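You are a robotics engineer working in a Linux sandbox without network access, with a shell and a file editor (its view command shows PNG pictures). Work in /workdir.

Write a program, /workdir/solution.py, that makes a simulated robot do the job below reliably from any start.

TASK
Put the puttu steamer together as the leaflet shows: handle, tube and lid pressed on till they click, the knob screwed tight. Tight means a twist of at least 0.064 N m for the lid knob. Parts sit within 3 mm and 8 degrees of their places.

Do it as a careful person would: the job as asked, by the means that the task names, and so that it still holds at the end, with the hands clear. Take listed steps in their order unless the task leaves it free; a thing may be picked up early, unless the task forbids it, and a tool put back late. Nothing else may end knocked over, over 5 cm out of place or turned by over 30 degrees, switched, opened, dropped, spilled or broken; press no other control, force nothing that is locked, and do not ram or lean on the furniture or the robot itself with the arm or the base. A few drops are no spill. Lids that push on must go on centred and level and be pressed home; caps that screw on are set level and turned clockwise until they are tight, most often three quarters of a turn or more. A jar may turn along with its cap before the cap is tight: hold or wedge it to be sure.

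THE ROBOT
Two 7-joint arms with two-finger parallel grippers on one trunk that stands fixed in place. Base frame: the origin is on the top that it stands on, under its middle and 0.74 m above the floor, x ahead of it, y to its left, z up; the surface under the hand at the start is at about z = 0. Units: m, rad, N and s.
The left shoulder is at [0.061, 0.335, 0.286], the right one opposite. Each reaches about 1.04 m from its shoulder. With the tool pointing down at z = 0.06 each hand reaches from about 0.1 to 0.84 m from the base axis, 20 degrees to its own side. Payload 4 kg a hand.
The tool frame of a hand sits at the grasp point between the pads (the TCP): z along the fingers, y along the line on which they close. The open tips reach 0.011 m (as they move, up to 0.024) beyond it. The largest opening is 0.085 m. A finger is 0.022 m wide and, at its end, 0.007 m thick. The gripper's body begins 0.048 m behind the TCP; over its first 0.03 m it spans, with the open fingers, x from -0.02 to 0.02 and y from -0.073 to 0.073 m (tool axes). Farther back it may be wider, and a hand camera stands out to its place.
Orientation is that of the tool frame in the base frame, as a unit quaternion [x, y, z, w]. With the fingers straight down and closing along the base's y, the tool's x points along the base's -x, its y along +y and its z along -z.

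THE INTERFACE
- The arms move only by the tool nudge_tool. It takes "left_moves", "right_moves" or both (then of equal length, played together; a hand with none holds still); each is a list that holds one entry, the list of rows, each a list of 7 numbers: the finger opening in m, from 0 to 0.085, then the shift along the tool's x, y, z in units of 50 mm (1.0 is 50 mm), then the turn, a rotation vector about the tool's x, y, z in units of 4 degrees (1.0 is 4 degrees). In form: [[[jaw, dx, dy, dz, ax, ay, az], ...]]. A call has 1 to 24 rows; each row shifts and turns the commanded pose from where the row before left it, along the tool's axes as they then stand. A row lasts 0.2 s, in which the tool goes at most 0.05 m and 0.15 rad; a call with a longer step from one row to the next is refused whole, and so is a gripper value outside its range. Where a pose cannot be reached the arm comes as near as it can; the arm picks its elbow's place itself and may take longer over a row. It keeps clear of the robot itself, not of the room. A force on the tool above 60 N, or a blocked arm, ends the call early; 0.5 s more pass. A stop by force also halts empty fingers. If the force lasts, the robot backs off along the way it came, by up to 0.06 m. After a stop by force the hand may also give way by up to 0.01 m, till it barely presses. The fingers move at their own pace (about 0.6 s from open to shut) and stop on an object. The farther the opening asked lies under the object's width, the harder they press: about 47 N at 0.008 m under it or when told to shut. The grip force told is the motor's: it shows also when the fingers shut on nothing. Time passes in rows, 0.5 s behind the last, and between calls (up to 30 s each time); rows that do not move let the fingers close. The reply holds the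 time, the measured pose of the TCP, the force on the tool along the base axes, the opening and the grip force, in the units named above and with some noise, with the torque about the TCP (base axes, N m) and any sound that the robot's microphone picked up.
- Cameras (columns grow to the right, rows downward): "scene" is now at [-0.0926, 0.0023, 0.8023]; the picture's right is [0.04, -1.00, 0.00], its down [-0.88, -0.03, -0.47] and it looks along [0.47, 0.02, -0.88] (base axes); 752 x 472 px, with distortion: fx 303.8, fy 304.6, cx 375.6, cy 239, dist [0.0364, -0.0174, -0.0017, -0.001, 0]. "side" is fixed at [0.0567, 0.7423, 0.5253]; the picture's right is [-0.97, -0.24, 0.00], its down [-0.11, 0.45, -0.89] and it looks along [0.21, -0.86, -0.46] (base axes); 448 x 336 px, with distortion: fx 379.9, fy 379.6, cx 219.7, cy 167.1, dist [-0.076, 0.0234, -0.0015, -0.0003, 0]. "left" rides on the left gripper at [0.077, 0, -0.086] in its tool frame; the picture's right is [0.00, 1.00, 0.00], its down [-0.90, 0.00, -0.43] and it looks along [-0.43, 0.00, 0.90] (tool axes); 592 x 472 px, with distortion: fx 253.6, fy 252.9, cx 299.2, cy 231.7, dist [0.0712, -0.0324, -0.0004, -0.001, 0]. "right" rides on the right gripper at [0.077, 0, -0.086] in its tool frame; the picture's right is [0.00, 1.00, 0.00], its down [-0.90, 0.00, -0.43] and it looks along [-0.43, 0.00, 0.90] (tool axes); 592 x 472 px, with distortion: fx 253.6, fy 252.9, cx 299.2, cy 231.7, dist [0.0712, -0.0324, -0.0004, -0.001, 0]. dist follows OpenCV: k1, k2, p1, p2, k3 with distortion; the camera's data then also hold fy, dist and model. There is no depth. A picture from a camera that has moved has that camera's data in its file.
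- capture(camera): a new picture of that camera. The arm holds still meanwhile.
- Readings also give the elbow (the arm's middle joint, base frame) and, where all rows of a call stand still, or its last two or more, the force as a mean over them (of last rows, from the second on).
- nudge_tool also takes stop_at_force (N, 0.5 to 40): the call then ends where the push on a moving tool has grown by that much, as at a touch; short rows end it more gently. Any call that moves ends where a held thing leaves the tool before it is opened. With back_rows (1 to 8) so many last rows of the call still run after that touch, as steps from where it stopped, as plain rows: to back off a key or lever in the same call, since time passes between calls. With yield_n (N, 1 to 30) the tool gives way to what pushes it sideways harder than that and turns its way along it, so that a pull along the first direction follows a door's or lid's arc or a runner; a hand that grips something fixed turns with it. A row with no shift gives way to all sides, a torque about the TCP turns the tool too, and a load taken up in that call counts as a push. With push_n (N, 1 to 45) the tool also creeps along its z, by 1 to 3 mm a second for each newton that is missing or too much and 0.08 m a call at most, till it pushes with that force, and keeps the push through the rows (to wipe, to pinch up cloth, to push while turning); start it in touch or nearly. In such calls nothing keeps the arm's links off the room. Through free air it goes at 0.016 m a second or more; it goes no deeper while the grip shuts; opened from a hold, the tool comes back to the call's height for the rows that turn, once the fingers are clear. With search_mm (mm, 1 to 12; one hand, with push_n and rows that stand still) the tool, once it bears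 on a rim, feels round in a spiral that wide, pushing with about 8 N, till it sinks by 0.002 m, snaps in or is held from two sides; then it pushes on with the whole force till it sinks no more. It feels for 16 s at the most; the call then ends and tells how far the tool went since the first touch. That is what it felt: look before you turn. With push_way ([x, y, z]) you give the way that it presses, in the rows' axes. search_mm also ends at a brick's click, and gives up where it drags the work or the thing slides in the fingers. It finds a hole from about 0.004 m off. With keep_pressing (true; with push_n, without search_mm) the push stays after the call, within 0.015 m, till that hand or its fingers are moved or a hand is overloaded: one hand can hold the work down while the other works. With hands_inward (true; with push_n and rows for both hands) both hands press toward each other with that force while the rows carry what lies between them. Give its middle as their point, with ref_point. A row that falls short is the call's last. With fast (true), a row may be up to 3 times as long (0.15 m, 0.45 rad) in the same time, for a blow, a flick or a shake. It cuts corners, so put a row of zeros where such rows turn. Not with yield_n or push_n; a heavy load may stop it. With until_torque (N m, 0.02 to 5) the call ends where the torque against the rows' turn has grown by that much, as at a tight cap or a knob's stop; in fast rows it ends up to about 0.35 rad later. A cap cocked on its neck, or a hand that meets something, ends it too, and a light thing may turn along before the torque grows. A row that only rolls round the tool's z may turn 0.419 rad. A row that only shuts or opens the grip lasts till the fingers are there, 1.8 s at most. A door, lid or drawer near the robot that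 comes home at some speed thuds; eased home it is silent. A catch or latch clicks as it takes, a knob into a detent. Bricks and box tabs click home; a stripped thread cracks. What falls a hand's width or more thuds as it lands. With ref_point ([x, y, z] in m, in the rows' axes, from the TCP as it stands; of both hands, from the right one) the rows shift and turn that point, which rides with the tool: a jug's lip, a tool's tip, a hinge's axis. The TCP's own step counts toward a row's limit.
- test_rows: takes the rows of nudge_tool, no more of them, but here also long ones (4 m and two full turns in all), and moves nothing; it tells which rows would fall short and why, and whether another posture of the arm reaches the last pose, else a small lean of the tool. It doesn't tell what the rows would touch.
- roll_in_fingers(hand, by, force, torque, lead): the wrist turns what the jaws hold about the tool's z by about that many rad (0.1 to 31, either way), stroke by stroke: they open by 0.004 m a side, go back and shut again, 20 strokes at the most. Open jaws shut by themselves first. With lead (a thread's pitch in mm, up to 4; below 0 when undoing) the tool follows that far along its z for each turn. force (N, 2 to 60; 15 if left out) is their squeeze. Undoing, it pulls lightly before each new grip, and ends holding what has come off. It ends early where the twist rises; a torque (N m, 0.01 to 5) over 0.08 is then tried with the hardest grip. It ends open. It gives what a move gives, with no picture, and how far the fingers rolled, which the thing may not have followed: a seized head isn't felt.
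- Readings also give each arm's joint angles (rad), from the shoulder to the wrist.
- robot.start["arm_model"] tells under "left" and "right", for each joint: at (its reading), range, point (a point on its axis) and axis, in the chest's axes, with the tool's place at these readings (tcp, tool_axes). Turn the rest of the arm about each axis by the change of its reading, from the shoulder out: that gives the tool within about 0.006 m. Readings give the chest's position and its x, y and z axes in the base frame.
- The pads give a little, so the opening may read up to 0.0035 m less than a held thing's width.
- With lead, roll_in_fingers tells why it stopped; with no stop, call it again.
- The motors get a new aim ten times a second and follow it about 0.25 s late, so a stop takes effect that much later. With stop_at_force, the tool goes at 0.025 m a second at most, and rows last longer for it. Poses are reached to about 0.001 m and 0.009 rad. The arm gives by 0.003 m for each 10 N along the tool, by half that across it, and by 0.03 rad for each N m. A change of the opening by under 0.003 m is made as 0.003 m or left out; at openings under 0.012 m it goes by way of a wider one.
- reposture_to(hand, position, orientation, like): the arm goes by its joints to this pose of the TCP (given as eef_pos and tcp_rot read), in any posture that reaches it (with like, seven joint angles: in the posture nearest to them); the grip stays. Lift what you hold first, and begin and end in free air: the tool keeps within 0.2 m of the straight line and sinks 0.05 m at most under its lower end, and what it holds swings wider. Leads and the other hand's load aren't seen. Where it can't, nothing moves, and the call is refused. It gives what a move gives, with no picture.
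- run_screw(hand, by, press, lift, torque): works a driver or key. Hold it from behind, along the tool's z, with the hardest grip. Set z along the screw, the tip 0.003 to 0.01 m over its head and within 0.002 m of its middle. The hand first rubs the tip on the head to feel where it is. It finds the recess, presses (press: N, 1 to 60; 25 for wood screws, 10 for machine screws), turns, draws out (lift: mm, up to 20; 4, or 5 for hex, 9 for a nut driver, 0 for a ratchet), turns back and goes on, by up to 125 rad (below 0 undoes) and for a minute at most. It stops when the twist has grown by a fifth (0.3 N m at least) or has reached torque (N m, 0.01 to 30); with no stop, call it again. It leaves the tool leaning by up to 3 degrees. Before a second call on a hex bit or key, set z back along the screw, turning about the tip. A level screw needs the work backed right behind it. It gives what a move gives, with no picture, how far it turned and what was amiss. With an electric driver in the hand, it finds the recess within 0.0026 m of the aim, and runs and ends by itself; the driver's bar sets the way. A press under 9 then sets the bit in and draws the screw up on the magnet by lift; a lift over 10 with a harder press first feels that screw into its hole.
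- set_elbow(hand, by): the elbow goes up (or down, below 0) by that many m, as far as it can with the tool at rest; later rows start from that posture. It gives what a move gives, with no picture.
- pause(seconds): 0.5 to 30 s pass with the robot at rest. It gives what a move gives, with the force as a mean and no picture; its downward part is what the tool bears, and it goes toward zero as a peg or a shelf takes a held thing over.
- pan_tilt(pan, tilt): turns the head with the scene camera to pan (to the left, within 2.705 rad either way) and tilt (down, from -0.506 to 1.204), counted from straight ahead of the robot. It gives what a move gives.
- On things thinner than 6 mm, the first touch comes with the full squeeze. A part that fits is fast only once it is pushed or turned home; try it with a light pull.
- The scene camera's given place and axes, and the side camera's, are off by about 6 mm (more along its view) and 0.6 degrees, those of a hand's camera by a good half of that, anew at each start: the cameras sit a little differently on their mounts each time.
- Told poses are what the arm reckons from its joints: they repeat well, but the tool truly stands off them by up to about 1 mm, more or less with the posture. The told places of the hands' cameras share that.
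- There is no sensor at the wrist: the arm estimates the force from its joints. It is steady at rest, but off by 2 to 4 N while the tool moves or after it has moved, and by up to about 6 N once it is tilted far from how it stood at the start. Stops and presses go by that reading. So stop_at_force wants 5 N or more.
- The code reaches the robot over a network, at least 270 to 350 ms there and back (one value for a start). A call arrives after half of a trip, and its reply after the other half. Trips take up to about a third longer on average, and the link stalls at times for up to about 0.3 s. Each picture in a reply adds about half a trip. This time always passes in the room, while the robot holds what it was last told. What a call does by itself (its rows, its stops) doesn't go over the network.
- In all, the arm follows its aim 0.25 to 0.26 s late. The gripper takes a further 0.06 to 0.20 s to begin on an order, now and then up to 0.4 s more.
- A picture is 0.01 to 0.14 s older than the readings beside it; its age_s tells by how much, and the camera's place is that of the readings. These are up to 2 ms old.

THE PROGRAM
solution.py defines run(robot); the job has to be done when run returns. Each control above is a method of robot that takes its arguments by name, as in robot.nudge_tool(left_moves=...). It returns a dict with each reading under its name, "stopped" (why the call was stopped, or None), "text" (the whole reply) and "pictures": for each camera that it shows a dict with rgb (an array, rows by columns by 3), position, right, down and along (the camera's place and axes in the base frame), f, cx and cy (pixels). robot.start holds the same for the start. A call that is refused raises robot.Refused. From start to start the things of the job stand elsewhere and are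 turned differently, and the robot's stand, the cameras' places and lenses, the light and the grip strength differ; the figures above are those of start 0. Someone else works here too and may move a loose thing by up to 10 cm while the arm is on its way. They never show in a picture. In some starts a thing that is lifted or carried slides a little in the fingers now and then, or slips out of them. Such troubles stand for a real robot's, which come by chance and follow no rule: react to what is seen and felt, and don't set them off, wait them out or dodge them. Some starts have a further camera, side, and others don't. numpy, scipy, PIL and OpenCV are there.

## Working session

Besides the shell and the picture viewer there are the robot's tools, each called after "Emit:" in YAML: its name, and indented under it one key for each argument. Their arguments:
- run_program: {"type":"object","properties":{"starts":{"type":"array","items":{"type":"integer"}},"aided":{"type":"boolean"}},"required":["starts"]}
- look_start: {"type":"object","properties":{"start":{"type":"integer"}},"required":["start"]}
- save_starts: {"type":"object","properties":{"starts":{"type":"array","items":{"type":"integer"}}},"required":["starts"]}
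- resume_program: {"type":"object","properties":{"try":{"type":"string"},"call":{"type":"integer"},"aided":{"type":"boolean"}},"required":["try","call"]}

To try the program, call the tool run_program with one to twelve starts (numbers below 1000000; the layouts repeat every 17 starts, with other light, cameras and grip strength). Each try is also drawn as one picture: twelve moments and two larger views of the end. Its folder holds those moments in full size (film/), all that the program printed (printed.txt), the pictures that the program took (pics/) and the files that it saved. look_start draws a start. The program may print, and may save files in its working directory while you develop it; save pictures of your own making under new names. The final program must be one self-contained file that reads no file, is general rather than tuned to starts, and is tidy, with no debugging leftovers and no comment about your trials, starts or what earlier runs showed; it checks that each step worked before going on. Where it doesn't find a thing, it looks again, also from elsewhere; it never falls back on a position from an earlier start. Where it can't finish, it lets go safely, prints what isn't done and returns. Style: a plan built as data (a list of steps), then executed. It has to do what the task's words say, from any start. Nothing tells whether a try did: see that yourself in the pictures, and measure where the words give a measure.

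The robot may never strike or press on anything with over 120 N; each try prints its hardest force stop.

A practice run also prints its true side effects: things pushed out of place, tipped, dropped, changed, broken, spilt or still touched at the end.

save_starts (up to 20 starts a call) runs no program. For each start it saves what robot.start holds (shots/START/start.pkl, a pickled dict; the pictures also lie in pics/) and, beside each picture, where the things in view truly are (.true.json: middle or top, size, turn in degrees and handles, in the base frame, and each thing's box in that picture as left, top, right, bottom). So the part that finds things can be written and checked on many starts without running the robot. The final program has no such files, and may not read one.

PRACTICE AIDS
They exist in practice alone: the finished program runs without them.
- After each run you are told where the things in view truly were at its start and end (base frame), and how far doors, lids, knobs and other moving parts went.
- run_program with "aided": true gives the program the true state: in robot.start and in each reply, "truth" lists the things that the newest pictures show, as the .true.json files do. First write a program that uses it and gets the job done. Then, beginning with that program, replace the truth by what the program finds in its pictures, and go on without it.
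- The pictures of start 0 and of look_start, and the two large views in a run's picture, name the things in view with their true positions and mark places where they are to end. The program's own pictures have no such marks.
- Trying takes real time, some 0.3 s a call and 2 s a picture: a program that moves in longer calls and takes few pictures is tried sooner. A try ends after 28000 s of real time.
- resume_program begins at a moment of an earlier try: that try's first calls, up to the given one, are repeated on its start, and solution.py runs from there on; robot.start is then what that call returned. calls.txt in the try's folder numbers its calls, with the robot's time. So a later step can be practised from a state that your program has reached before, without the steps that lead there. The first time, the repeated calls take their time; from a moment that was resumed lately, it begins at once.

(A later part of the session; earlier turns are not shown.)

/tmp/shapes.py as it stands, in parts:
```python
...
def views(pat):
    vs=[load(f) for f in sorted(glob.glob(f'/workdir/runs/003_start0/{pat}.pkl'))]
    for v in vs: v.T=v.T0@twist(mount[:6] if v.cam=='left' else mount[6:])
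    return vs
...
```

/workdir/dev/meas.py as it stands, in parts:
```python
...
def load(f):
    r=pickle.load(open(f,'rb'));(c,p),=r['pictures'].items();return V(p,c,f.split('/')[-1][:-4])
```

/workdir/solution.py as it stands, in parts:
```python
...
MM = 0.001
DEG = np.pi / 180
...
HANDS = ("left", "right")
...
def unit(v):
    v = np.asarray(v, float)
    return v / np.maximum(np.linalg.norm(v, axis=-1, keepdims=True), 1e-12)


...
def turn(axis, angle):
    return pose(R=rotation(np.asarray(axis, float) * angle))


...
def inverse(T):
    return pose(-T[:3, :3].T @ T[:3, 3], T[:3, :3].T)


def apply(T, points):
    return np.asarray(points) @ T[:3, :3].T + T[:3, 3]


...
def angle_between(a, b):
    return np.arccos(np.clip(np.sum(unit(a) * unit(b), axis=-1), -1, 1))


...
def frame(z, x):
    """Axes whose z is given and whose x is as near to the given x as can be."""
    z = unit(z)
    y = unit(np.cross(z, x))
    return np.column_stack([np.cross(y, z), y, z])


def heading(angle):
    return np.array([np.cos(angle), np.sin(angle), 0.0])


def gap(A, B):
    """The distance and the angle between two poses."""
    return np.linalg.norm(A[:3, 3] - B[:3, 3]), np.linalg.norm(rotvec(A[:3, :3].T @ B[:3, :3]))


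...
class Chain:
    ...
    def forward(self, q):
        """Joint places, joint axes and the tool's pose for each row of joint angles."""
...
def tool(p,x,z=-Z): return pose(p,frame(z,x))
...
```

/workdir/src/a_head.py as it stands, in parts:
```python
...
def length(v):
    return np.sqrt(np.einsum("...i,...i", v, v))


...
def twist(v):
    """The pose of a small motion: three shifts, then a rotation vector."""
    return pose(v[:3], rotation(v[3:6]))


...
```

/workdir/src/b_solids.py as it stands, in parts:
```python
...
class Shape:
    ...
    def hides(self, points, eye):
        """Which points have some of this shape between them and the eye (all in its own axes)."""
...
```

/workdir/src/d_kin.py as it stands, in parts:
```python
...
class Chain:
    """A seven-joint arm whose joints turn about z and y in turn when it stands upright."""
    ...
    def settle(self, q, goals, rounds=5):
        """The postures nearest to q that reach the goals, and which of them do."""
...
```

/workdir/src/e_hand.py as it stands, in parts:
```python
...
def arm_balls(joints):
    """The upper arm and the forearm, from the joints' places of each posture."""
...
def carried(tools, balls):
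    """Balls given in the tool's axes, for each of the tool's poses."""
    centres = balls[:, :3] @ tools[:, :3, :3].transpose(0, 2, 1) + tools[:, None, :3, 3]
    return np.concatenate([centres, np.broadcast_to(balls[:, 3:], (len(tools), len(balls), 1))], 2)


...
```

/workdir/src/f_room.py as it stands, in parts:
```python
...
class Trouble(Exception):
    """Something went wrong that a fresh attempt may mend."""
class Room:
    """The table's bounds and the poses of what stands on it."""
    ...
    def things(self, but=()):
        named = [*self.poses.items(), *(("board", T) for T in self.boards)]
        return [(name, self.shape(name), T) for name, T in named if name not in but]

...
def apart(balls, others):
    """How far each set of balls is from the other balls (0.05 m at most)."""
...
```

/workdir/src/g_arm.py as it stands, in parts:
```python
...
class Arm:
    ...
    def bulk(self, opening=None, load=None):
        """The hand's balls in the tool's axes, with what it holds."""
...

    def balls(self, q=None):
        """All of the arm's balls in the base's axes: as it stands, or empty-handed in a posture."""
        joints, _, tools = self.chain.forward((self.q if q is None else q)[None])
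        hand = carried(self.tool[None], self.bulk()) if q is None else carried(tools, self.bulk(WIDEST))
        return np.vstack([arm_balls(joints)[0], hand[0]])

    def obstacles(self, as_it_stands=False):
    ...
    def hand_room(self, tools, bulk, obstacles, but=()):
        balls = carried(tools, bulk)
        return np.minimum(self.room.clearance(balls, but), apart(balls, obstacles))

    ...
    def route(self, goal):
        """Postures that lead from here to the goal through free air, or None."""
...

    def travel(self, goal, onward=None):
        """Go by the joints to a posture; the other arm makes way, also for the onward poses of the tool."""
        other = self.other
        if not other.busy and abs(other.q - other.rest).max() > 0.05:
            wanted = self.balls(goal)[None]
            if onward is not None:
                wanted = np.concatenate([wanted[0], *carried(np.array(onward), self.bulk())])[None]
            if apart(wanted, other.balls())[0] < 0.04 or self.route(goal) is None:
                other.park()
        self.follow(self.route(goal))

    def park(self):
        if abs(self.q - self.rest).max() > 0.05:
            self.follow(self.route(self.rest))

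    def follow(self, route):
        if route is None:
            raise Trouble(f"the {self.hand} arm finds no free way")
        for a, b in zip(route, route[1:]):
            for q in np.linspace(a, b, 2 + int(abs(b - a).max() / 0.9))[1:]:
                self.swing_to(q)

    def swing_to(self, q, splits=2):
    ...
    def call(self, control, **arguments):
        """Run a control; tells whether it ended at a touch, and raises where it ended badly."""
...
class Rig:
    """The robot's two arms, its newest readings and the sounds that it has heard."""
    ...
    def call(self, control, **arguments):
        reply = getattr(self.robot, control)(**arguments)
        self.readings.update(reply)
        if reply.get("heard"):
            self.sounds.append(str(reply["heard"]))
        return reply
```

View /tmp/m.png

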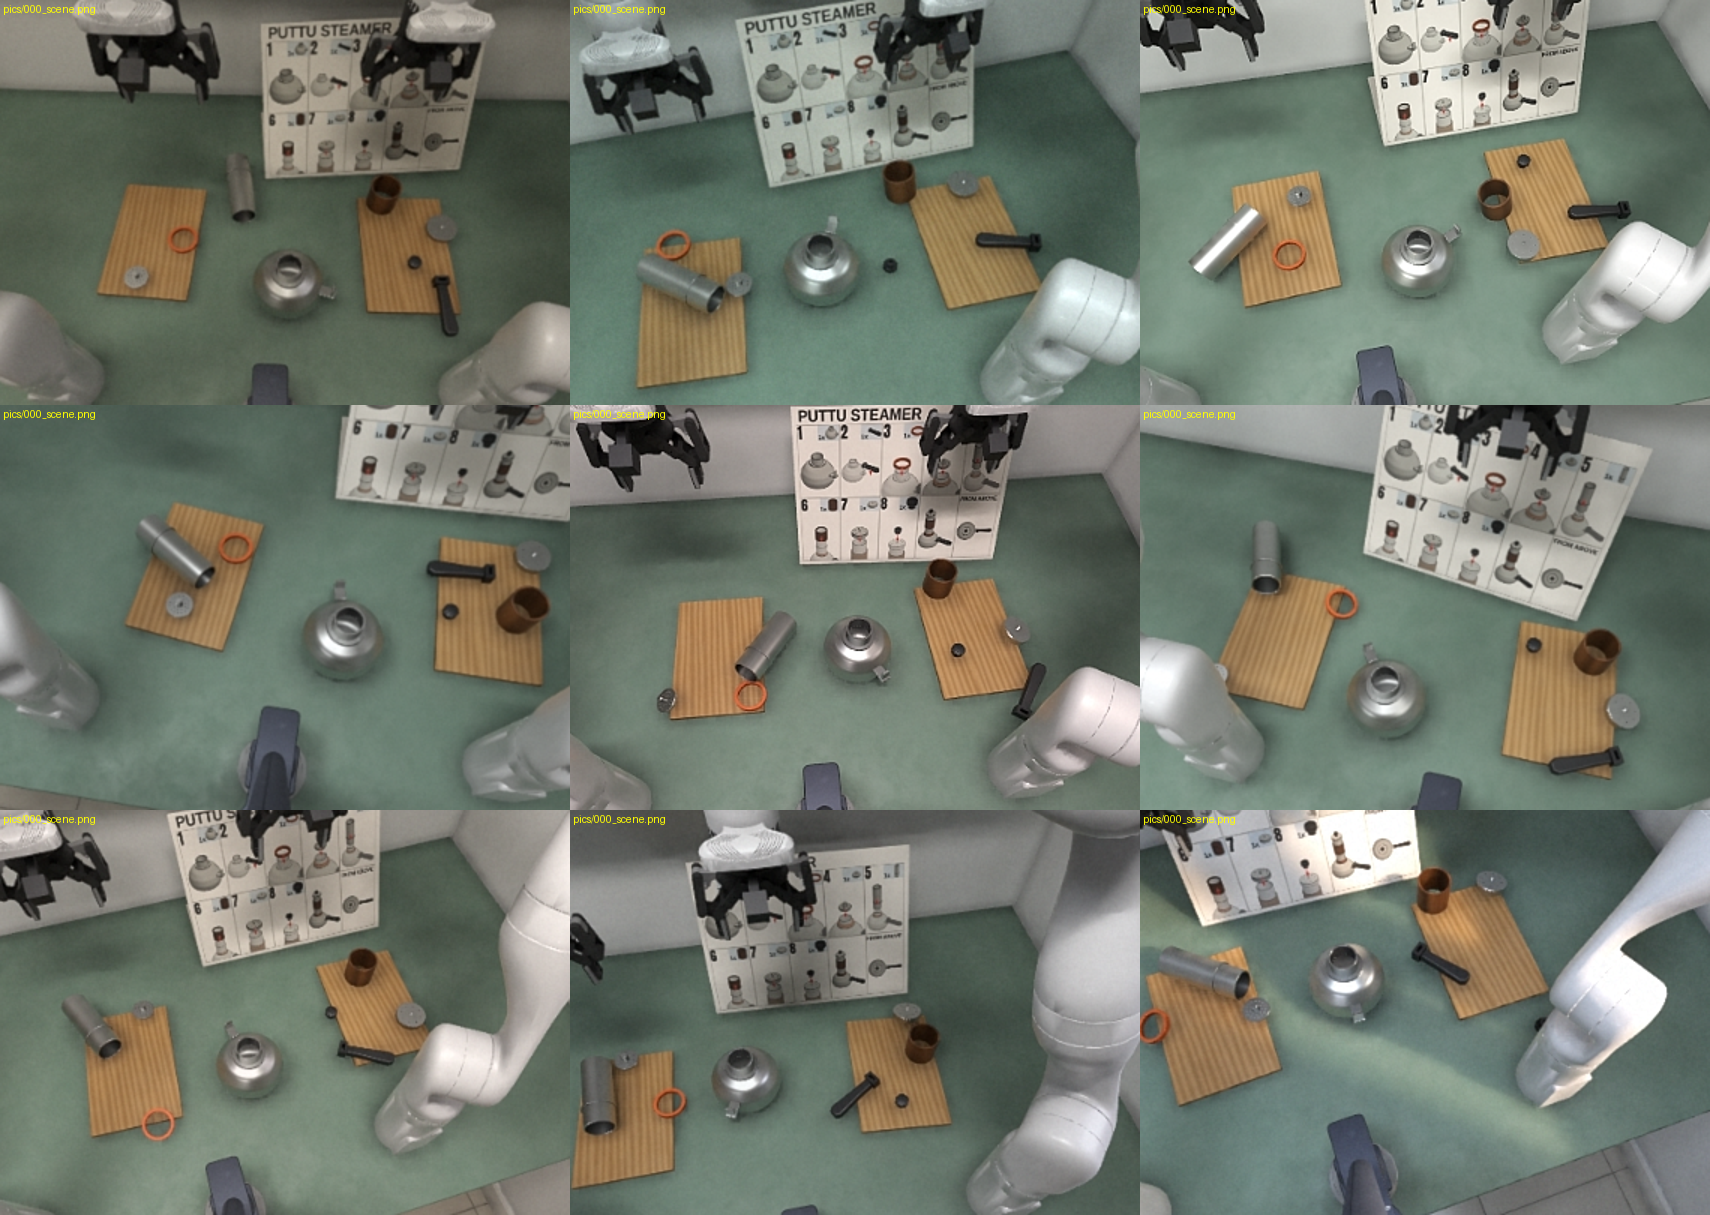

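View /tmp/m2.png

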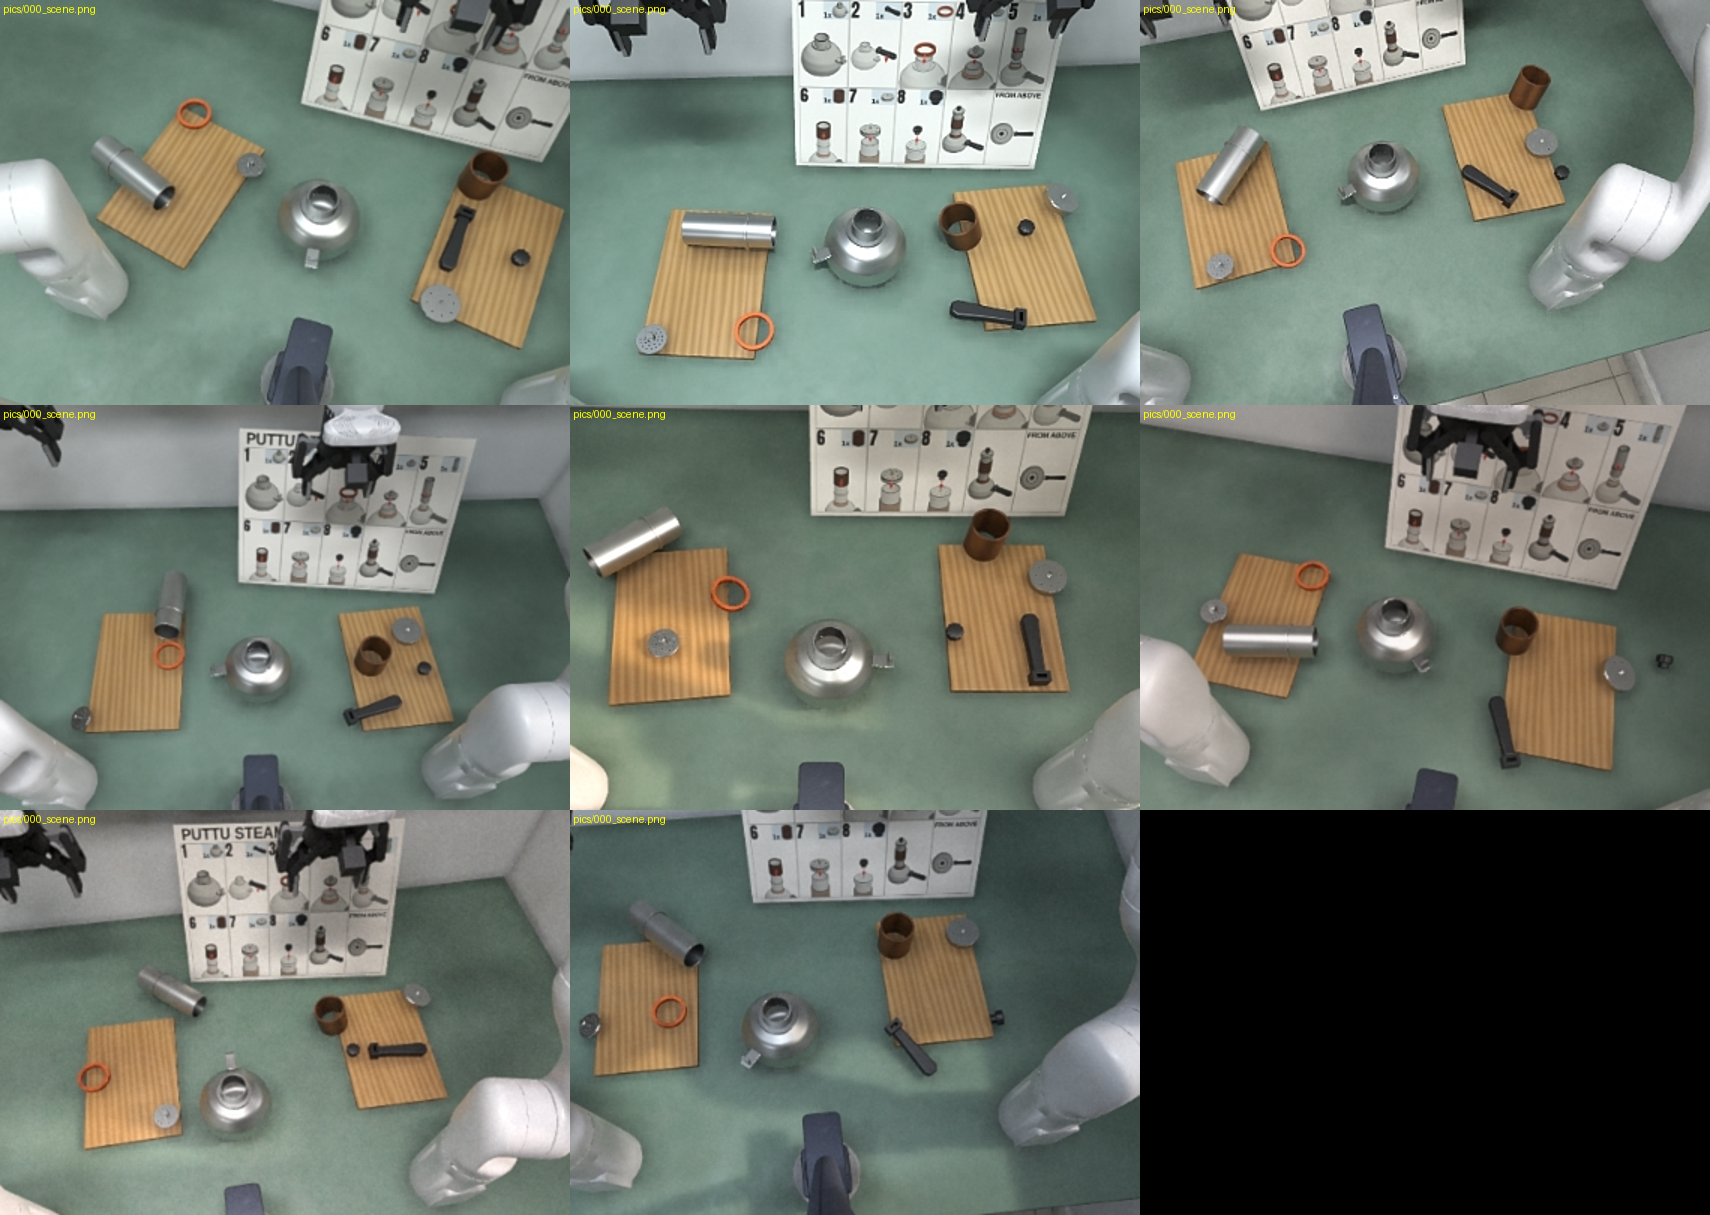

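```bash
cd /workdir; cat > src/h_view.py <<'EOF'


# ---------------------------------------------------------------- pictures

class View:
    """A picture with its camera's data and the robot's balls as they then stood."""

    def __init__(self, picture, camera, mounts, balls):
        self.camera, self.mounts = camera, mounts
        self.told = pose(picture["position"], frame(picture["along"], picture["right"]))
        self.image = cv2.GaussianBlur(picture["rgb"].astype(np.float32), (0, 0), 0.6)
        self.size = np.array(self.image.shape[1::-1])
        self.focal = np.array([picture["f"], picture.get("fy", picture["f"])])
        self.centre = np.array([picture["cx"], picture["cy"]])
        self.lens = np.array(picture.get("dist", np.zeros(5)), float)
        self.balls = balls[length(balls[:, :3] - self.eye) > balls[:, 3] + 12 * MM]

    pose = property(lambda self: self.told @ self.mounts[self.camera])
    eye = property(lambda self: self.pose[:3, 3])

    def project(self, points, camera=None):
        """The pixels of these points; those far outside the field of view get pixels outside the picture."""
        p = apply(inverse(self.pose if camera is None else camera), points)
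        x, y = np.moveaxis(p[..., :2] / np.maximum(p[..., 2:], 1e-4), -1, 0)
        r = np.minimum(x * x + y * y, 2.5)
        k1, k2, p1, p2, k3 = self.lens
        gain = 1 + r * (k1 + r * (k2 + r * k3))
        x, y = np.clip(x, -2, 2), np.clip(y, -2, 2)
        bent = (x * gain + 2 * p1 * x * y + p2 * (r + 2 * x * x), y * gain + p1 * (r + 2 * y * y) + 2 * p2 * x * y)
        return np.stack(bent, -1) * self.focal + self.centre

    def rays(self, pixels):
        K = np.array([[self.focal[0], 0, self.centre[0]], [0, self.focal[1], self.centre[1]], [0, 0, 1]])
        flat = cv2.undistortPoints(np.array(pixels, float).reshape(-1, 1, 2), K, self.lens).reshape(-1, 2)
        return unit(np.c_[flat, np.ones(len(flat))] @ self.pose[:3, :3].T)

    def onto(self, pixels, height):
        """Where the rays through these pixels meet a level plane."""
        rays = self.rays(pixels)
        return self.eye + rays * (height - self.eye[2]) / np.minimum(rays[:, 2:], -0.02)

    def shows(self, points, border=4):
        """Which points are in the picture and not behind the robot."""
        pixels = self.project(points)
        inside = ((pixels > border) & (pixels < self.size - 1 - border)).all(-1)
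        return inside & ~screened(points, self.eye, self.balls)

    def sample(self, layer, pixels):
        pixels = np.asarray(pixels, np.float32)
        return cv2.remap(layer, pixels[..., 0], pixels[..., 1], cv2.INTER_LINEAR, borderMode=cv2.BORDER_REPLICATE)


def screened(points, eye, balls, margin=1.5 * MM):
    """Which points have one of the balls between them and the eye."""
    centres, way = balls[:, :3] - eye, points - eye
    along = np.clip(unit(way) @ centres.T, 0, length(way)[:, None])
    off = np.sum(centres ** 2, 1) - 2 * along * (unit(way) @ centres.T) + along ** 2
    return (off < (balls[:, 3] + margin) ** 2).any(1)
EOF
cat > src/k_look.py <<'EOF'


# ---------------------------------------------------------------- going to look

def directions(tilts, count):
    """Unit vectors at these angles from the vertical (in degrees), all round."""
    return np.array([np.cos(tilt * DEG) * Z + np.sin(tilt * DEG) * heading(2 * np.pi * k / count)
                     for tilt in tilts for k in range(count if tilt else 1)])


class Eyes:
    """Takes pictures, and brings a hand's camera to where it sees a thing well."""

    def __init__(self, rig):
        self.rig, self.room = rig, rig.room
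        self.mounts = {camera: np.eye(4) for camera in ("scene", *HANDS)}

    def snap(self, camera):
        picture = self.rig.robot.capture(camera=camera)["pictures"][camera]
        balls = np.vstack([self.rig.fixed, *(arm.balls(loaded=False) for arm in self.rig.arms)])
        return View(picture, camera, self.mounts, balls)

    def look(self, arm, target, distance, tilts, wish=None, name=None):
        """A picture of the target from about this distance; wish gives a cost for each camera pose."""
        cameras = np.array([pose(target + d * way, frame(-way, heading(roll)))
                            for d in (distance, 1.25 * distance) for way in directions(tilts, 12)
                            for roll in np.arange(12) * 30 * DEG + 0.1])
        cost = 3 * (length(cameras[:, :3, 3] - target) / distance - 1) + (wish(cameras) if wish else 0)
        eyes, which = np.unique(cameras[:, :3, 3].round(4), axis=0, return_inverse=True)
        obstacles = arm.obstacles()
        cost += 6 * np.array([self.hidden(target, eye, obstacles, name) for eye in eyes])[which]
        tools = cameras @ inverse(LENS)
        for group in np.array_split(np.argsort(cost, kind="stable"), 1 + len(cost) // 300):
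            group = group[arm.hand_room(tools[group], arm.bulk(), obstacles) > arm.ROOMY + 2 * MM]
            reach = arm.reach(tools[group], obstacles=obstacles)
            for k in np.argsort(reach.cost + cost[group])[:min(3, np.isfinite(reach.cost).sum())]:
                if arm.travel(reach.q[k]):
                    return self.snap(arm.hand)
        raise Trouble(f"the {arm.hand} camera cannot get a view")

    def hidden(self, target, eye, balls, name):
        """The share of the target's surroundings that the robot or other things hide from the eye."""
        points = target + 15 * MM * np.array([0 * X, X, -X, Y, -Y])
        covered = screened(points, eye, balls)
        for _, shape, T in self.room.things(but=(name, "board")):
            covered |= shape.hides(apply(inverse(T), points), apply(inverse(T), eye))
        return covered.mean()


def unlike(views, target, angle=45 * DEG):
    """A wish for a camera that sees the target from another side than these views do."""
    def wish(cameras):
        apart_by = [angle_between(cameras[:, :3, 3] - target, view.eye - target) for view in views]
        return 8 * np.clip(angle - np.min(apart_by, 0), 0, None) if views else 0
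    return wish
EOF
python - <<'EOF'
import re
s=open('/workdir/src/g_arm.py').read()
s=s.replace('''    def balls(self, q=None):
        """All of the arm's balls in the base's axes: as it stands, or empty-handed in a posture."""
        joints, _, tools = self.chain.forward((self.q if q is None else q)[None])
        hand = carried(self.tool[None], self.bulk()) if q is None else carried(tools, self.bulk(WIDEST))
        return np.vstack([arm_balls(joints)[0], hand[0]])
''','''    def balls(self, q=None, loaded=True):
        """All of the arm's balls in the base's axes, as it stands or in another posture."""
        joints, _, tools = self.chain.forward((self.q if q is None else q)[None])
        hand = carried(self.tool[None] if q is None else tools, self.bulk() if loaded else self.bulk(self.width))
        return np.vstack([arm_balls(joints)[0], hand[0]])
''')
s=s.replace('''        """Go by the joints to a posture; the other arm makes way, also for the onward poses of the tool."""
        other = self.other
        if not other.busy and abs(other.q - other.rest).max() > 0.05:
            wanted = self.balls(goal)[None]
            if onward is not None:
                wanted = np.concatenate([wanted[0], *carried(np.array(onward), self.bulk())])[None]
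            if apart(wanted, other.balls())[0] < 0.04 or self.route(goal) is None:
                other.park()
        self.follow(self.route(goal))

    def park(self):
        if abs(self.q - self.rest).max() > 0.05:
            self.follow(self.route(self.rest))

    def follow(self, route):
        if route is None:
            raise Trouble(f"the {self.hand} arm finds no free way")
        for a, b in zip(route, route[1:]):
            for q in np.linspace(a, b, 2 + int(abs(b - a).max() / 0.9))[1:]:
                self.swing_to(q)
''','''        """Go by the joints to a posture, if there is a way; the other arm makes room, also for the onward poses."""
        other = self.other
        if not other.busy:
            wanted = np.vstack([self.balls(goal), *carried(np.reshape(onward, (-1, 4, 4)), self.bulk())])
            if apart(wanted[None], other.balls())[0] < 0.05:
                other.park()
        return self.follow(self.route(goal)) or (not other.busy and other.park() and self.follow(self.route(goal)))

    def park(self):
        """Go to rest at the side; tells whether the arm moved."""
        return abs(self.q - self.rest).max() > 0.05 and self.follow(self.route(self.rest))

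    def follow(self, route):
        for a, b in itertools.pairwise(route or ()):
            for q in np.linspace(a, b, 2 + int(abs(b - a).max() / 0.9))[1:]:
                self.swing_to(q)
        return route is not None
''').replace('def travel(self, goal, onward=None):','def travel(self, goal, onward=()):')
open('/workdir/src/g_arm.py','w').write(s)
EOF
cat > dev/build.sh <<'EOF'
#!/bin/bash
# usage: dev/build.sh [extra files appended]
cd /workdir; cat src/*.py "$@" > solution.py
EOF
chmod +x dev/build.sh
cat > dev/gather.py <<'EOF'

import pickle, time
from PIL import Image
KEY={'pot':'puttu pot','handle':'pot handle','ring':'gasket ring','disc':'steam disc','tube':'puttu tube','sleeve':'wooden grip sleeve','lid':'tube lid','knob':'lid knob'}
def rough(room,truth):
    for t in truth:
        c=np.array(t['centre']);yaw=t['yaw']*DEG
        if 'leaflet' in t['name']:
            yaw+=90*DEG;room.poses['leaflet']=pose(c*(1,1,0)-heading(yaw)*0.0965)@turn(Z,yaw)
        elif 'board' in t['name']:
            T=pose(c*(1,1,0))@turn(Z,yaw+90*DEG)
            if not any(gap(T,B)[0]<0.02 for B in room.boards): room.boards.append(T)
        else:
            n=[k for k,v in KEY.items() if v==t['name']][0]
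            R=turn(Z,yaw)@turn(X,t['tilt']*DEG);room.poses[n]=pose(c-R[:3,:3]@SHAPES[n].centre,R[:3,:3])
def run(robot):
    np.set_printoptions(precision=2,suppress=True,linewidth=200)
    room=Room();rig=Rig(robot,room);eyes=Eyes(rig);rough(room,robot.start['truth']);count=[0];tag=['']
    class Spy:
        Refused=robot.Refused;start=robot.start
        def __getattr__(s,n): return getattr(robot,n)
        def capture(s,camera):
            r=robot.capture(camera=camera);r['state']={k:v for k,v in rig.readings.items() if k not in('pictures','truth')};r['tag']=tag[0]
            pickle.dump(r,open(f'{count[0]:02d}_{tag[0]}_{camera}.pkl','wb'));count[0]+=1
            print(count[0],tag[0],camera,rig.readings['time_s'],f'cpu {time.process_time():.1f}');return r
    rig.robot=Spy()
    rig.call('pan_tilt',pan=0.0,tilt=1.1);tag[0]='scene';eyes.snap('scene')
    def tryit(f):
        try: return f()
        except Trouble as e: print('TROUBLE',tag[0],e)
    for arm in rig.arms:
        tag[0]='survey'
        for target,tilts in (((0.33,0.2*arm.side,0),(0,15)),((0.24,0.33*arm.side,0),(15,30))):
            tryit(lambda:eyes.look(arm,np.array(target),0.38,tilts,lambda c:4*np.abs(c[:,1,3]-0.2*arm.side),'pot'))
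    for arm in rig.arms: arm.park()
    tag[0]='scene';eyes.snap('scene')
    for arm in rig.arms:
        tag[0]='pot';views=[];target=room.poses['pot'][:3,3]+0.08*Z
        for k in range(4):
            def wish(c):
                return unlike(views,target)(c)+(3*np.clip(1.2-np.min([angle_between(c[:,2,:3],v.pose[2,:3]) for v in views],0),0,None) if views else 0)
            v=tryit(lambda:eyes.look(arm,target,0.2,(15,35,50),wish,'pot'))
            if v: views.append(v)
        for n in KEY:
            target=apply(room.poses[n],SHAPES[n].centre)
            if n=='pot' or target[1]*arm.side<0: continue
            tag[0]=n;views=[]
            for k in range(2):
                v=tryit(lambda:eyes.look(arm,target,0.18,(10,25,40),unlike(views,target),n))
                if v: views.append(v)
        arm.park()
EOF
dev/build.sh dev/gather.py; python -c "
import solution as s, pickle, time
print(len(open('solution.py').readlines()))
st=pickle.load(open('shots/0/start.pkl','rb')); print(st.keys()); print(st['pictures']['left'].keys())"; cat runs/023_start3/printed.txt | head -20; ls runs/023_start3
```

```text
892
dict_keys(['stopped', 'text', 'time_s', 'left_eef_pos', 'left_tcp_rot', 'left_ft_force', 'left_torque', 'left_gripper_width', 'left_finger_force', 'left_joint angles', 'left_elbow', 'right_eef_pos', 'right_tcp_rot', 'right_ft_force', 'right_torque', 'right_gripper_width', 'right_finger_force', 'right_joint angles', 'right_elbow', 'chest position', 'chest axes', 'head pan, tilt', 'pictures', 'arm_model'])
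dict_keys(['position', 'right', 'down', 'along', 'f', 'cx', 'cy', 'fy', 'dist', 'model', 'age_s', 'rgb'])
calls.txt
film
film.png
pics
printed.txt
s0.pkl
s0.png
s1.pkl
s1.png
s2.pkl
s2.png
s3.pkl
s3.png
solution.py
```

```bash
cd /workdir; cat > dev/mock.py <<'EOF'
import pickle,json,glob,copy,sys
import numpy as np
class Refused(Exception): pass
class Mock:
    Refused=Refused
    def __init__(m,s,n):
        m.s=s;m.start=pickle.load(open(f'/workdir/shots/{n}/start.pkl','rb'));m.r=dict(m.start);del m.r['pictures']
        m.start['truth']=truth(n);m.calls=0
        m.C={h:s.Chain(m.start['arm_model'][h],s.pose(m.start['chest position'],np.array(m.start['chest axes']).T)) for h in s.HANDS}
    def setq(m,h,q):
        T=m.C[h].forward(q[None])[2][0];m.r[h+'_joint angles']=list(q);m.r[h+'_eef_pos']=list(T[:3,3]);m.r[h+'_tcp_rot']=list(m.s.Rotation.from_matrix(T[:3,:3]).as_quat())
    def T(m,h): return m.s.pose(m.r[h+'_eef_pos'],m.s.Rotation.from_quat(m.r[h+'_tcp_rot']).as_matrix())
    def reposture_to(m,hand,position,orientation,like):
        m.calls+=1;m.r['time_s']+=1+abs(np.array(like)-m.r[hand+'_joint angles']).max()/0.35;m.setq(hand,np.array(like));return dict(m.r)
    def nudge_tool(m,**k):
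        m.calls+=1
        for h in m.s.HANDS:
            for row in k.get(h+'_moves',[[]])[0]:
                T=m.T(h)@m.s.twist(np.r_[np.array(row[1:4])*0.05,np.array(row[4:])*4*np.pi/180])
                q,ok=m.C[h].settle(np.array([m.r[h+'_joint angles']]),T[None],8);assert ok[0];m.setq(h,q[0]);m.r[h+'_gripper_width']=row[0];m.r['time_s']+=0.2
        return dict(m.r)
    def pan_tilt(m,pan,tilt): return dict(m.r)
    def capture(m,camera):
        p=dict(m.start['pictures'][camera])
        if camera!='scene':
            C=m.T(camera)@m.s.LENS;p.update(position=C[:3,3],right=C[:3,0],down=C[:3,1],along=C[:3,2])
        return {'pictures':{camera:p},'truth':m.start['truth']}
def truth(n):
    out=[]
    for f in sorted(glob.glob(f'/workdir/shots/{n}/pics/*.true.json')):
        for t in json.load(open(f))['things']:
            if not any(t['name']==o['name'] and np.allclose(t['centre'],o['centre']) for o in out): out.append(t)
    return out
if __name__=='__main__':
    import os;sys.path.insert(0,'/workdir');import solution as s
    os.makedirs('/tmp/mock',exist_ok=True);os.chdir('/tmp/mock')
    for n in sys.argv[1:]:
        m=Mock(s,int(n));s.run(m);print('calls',m.calls)
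EOF
time python dev/mock.py 0 5
```

```text
1 scene scene 0.0 cpu 0.5
2 survey left 2.543548249343893 cpu 0.6
3 survey left 4.148103272079593 cpu 0.8
4 survey right 8.622917623883712 cpu 1.1
5 survey right 13.289714764381205 cpu 1.3
6 scene scene 33.48147103826688 cpu 1.3
7 pot left 43.34955589520883 cpu 4.2
8 pot left 53.57804140789589 cpu 4.5
9 pot left 56.78859296061737 cpu 4.7
10 pot left 61.58233274318163 cpu 4.9
11 ring left 64.17340982408442 cpu 5.1
12 ring left 69.19901505213468 cpu 5.4
13 disc left 71.47816433007132 cpu 5.6
14 disc left 74.61768106402418 cpu 5.8
15 tube left 78.12783696281146 cpu 6.1
16 tube left 82.86993771845606 cpu 6.3
17 pot right 105.24073950381936 cpu 11.6
18 pot right 113.02407744319561 cpu 11.8
19 pot right 126.92893237436598 cpu 12.7
20 pot right 132.76711154666404 cpu 13.0
21 handle right 138.1522568336063 cpu 13.1
22 handle right 150.92238038522763 cpu 13.6
23 sleeve right 155.10640491204506 cpu 13.9
24 sleeve right 161.7972976568296 cpu 14.2
25 lid right 164.18133184665422 cpu 14.4
26 lid right 169.13572976486583 cpu 14.6
27 knob right 171.53216535809213 cpu 14.8
28 knob right 175.67990069871487 cpu 15.1
calls 74
1 scene scene 0.0 cpu 18.8
2 survey left 21.41122902072696 cpu 19.5
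3 survey left 23.50552156979968 cpu 19.7
4 survey right 37.7136630831723 cpu 20.4
5 survey right 39.3229391464303 cpu 20.6
6 scene scene 42.57159366596988 cpu 20.6
7 pot left 56.42049971178329 cpu 23.5
8 pot left 65.16994275039906 cpu 23.8
9 pot left 70.71349855347987 cpu 24.0
10 pot left 88.30843271767974 cpu 26.4
11 ring left 99.53717776776458 cpu 27.5
12 ring left 105.2485828579139 cpu 27.7
13 disc left 107.28250755699 cpu 27.9
14 disc left 110.75311944627873 cpu 28.0
15 tube left 113.9366228866609 cpu 28.3
16 tube left 119.59500568165508 cpu 28.5
17 pot right 145.66333137329792 cpu 34.9
18 pot right 154.90655548501306 cpu 35.2
19 pot right 161.59194668243381 cpu 35.4
20 pot right 164.9413579537537 cpu 35.6
21 handle right 169.88268894293242 cpu 35.8
22 handle right 180.53125390694004 cpu 36.0
23 sleeve right 184.47505488393236 cpu 36.3
24 sleeve right 189.46068942894388 cpu 36.5
25 lid right 193.01716733570467 cpu 36.7
26 lid right 199.67305053776747 cpu 37.0
27 knob right 201.1732906432648 cpu 37.2
28 knob right 203.98310088687882 cpu 37.5
calls 82
real	0m41.448s
user	0m40.468s
sys	0m0.277s
```

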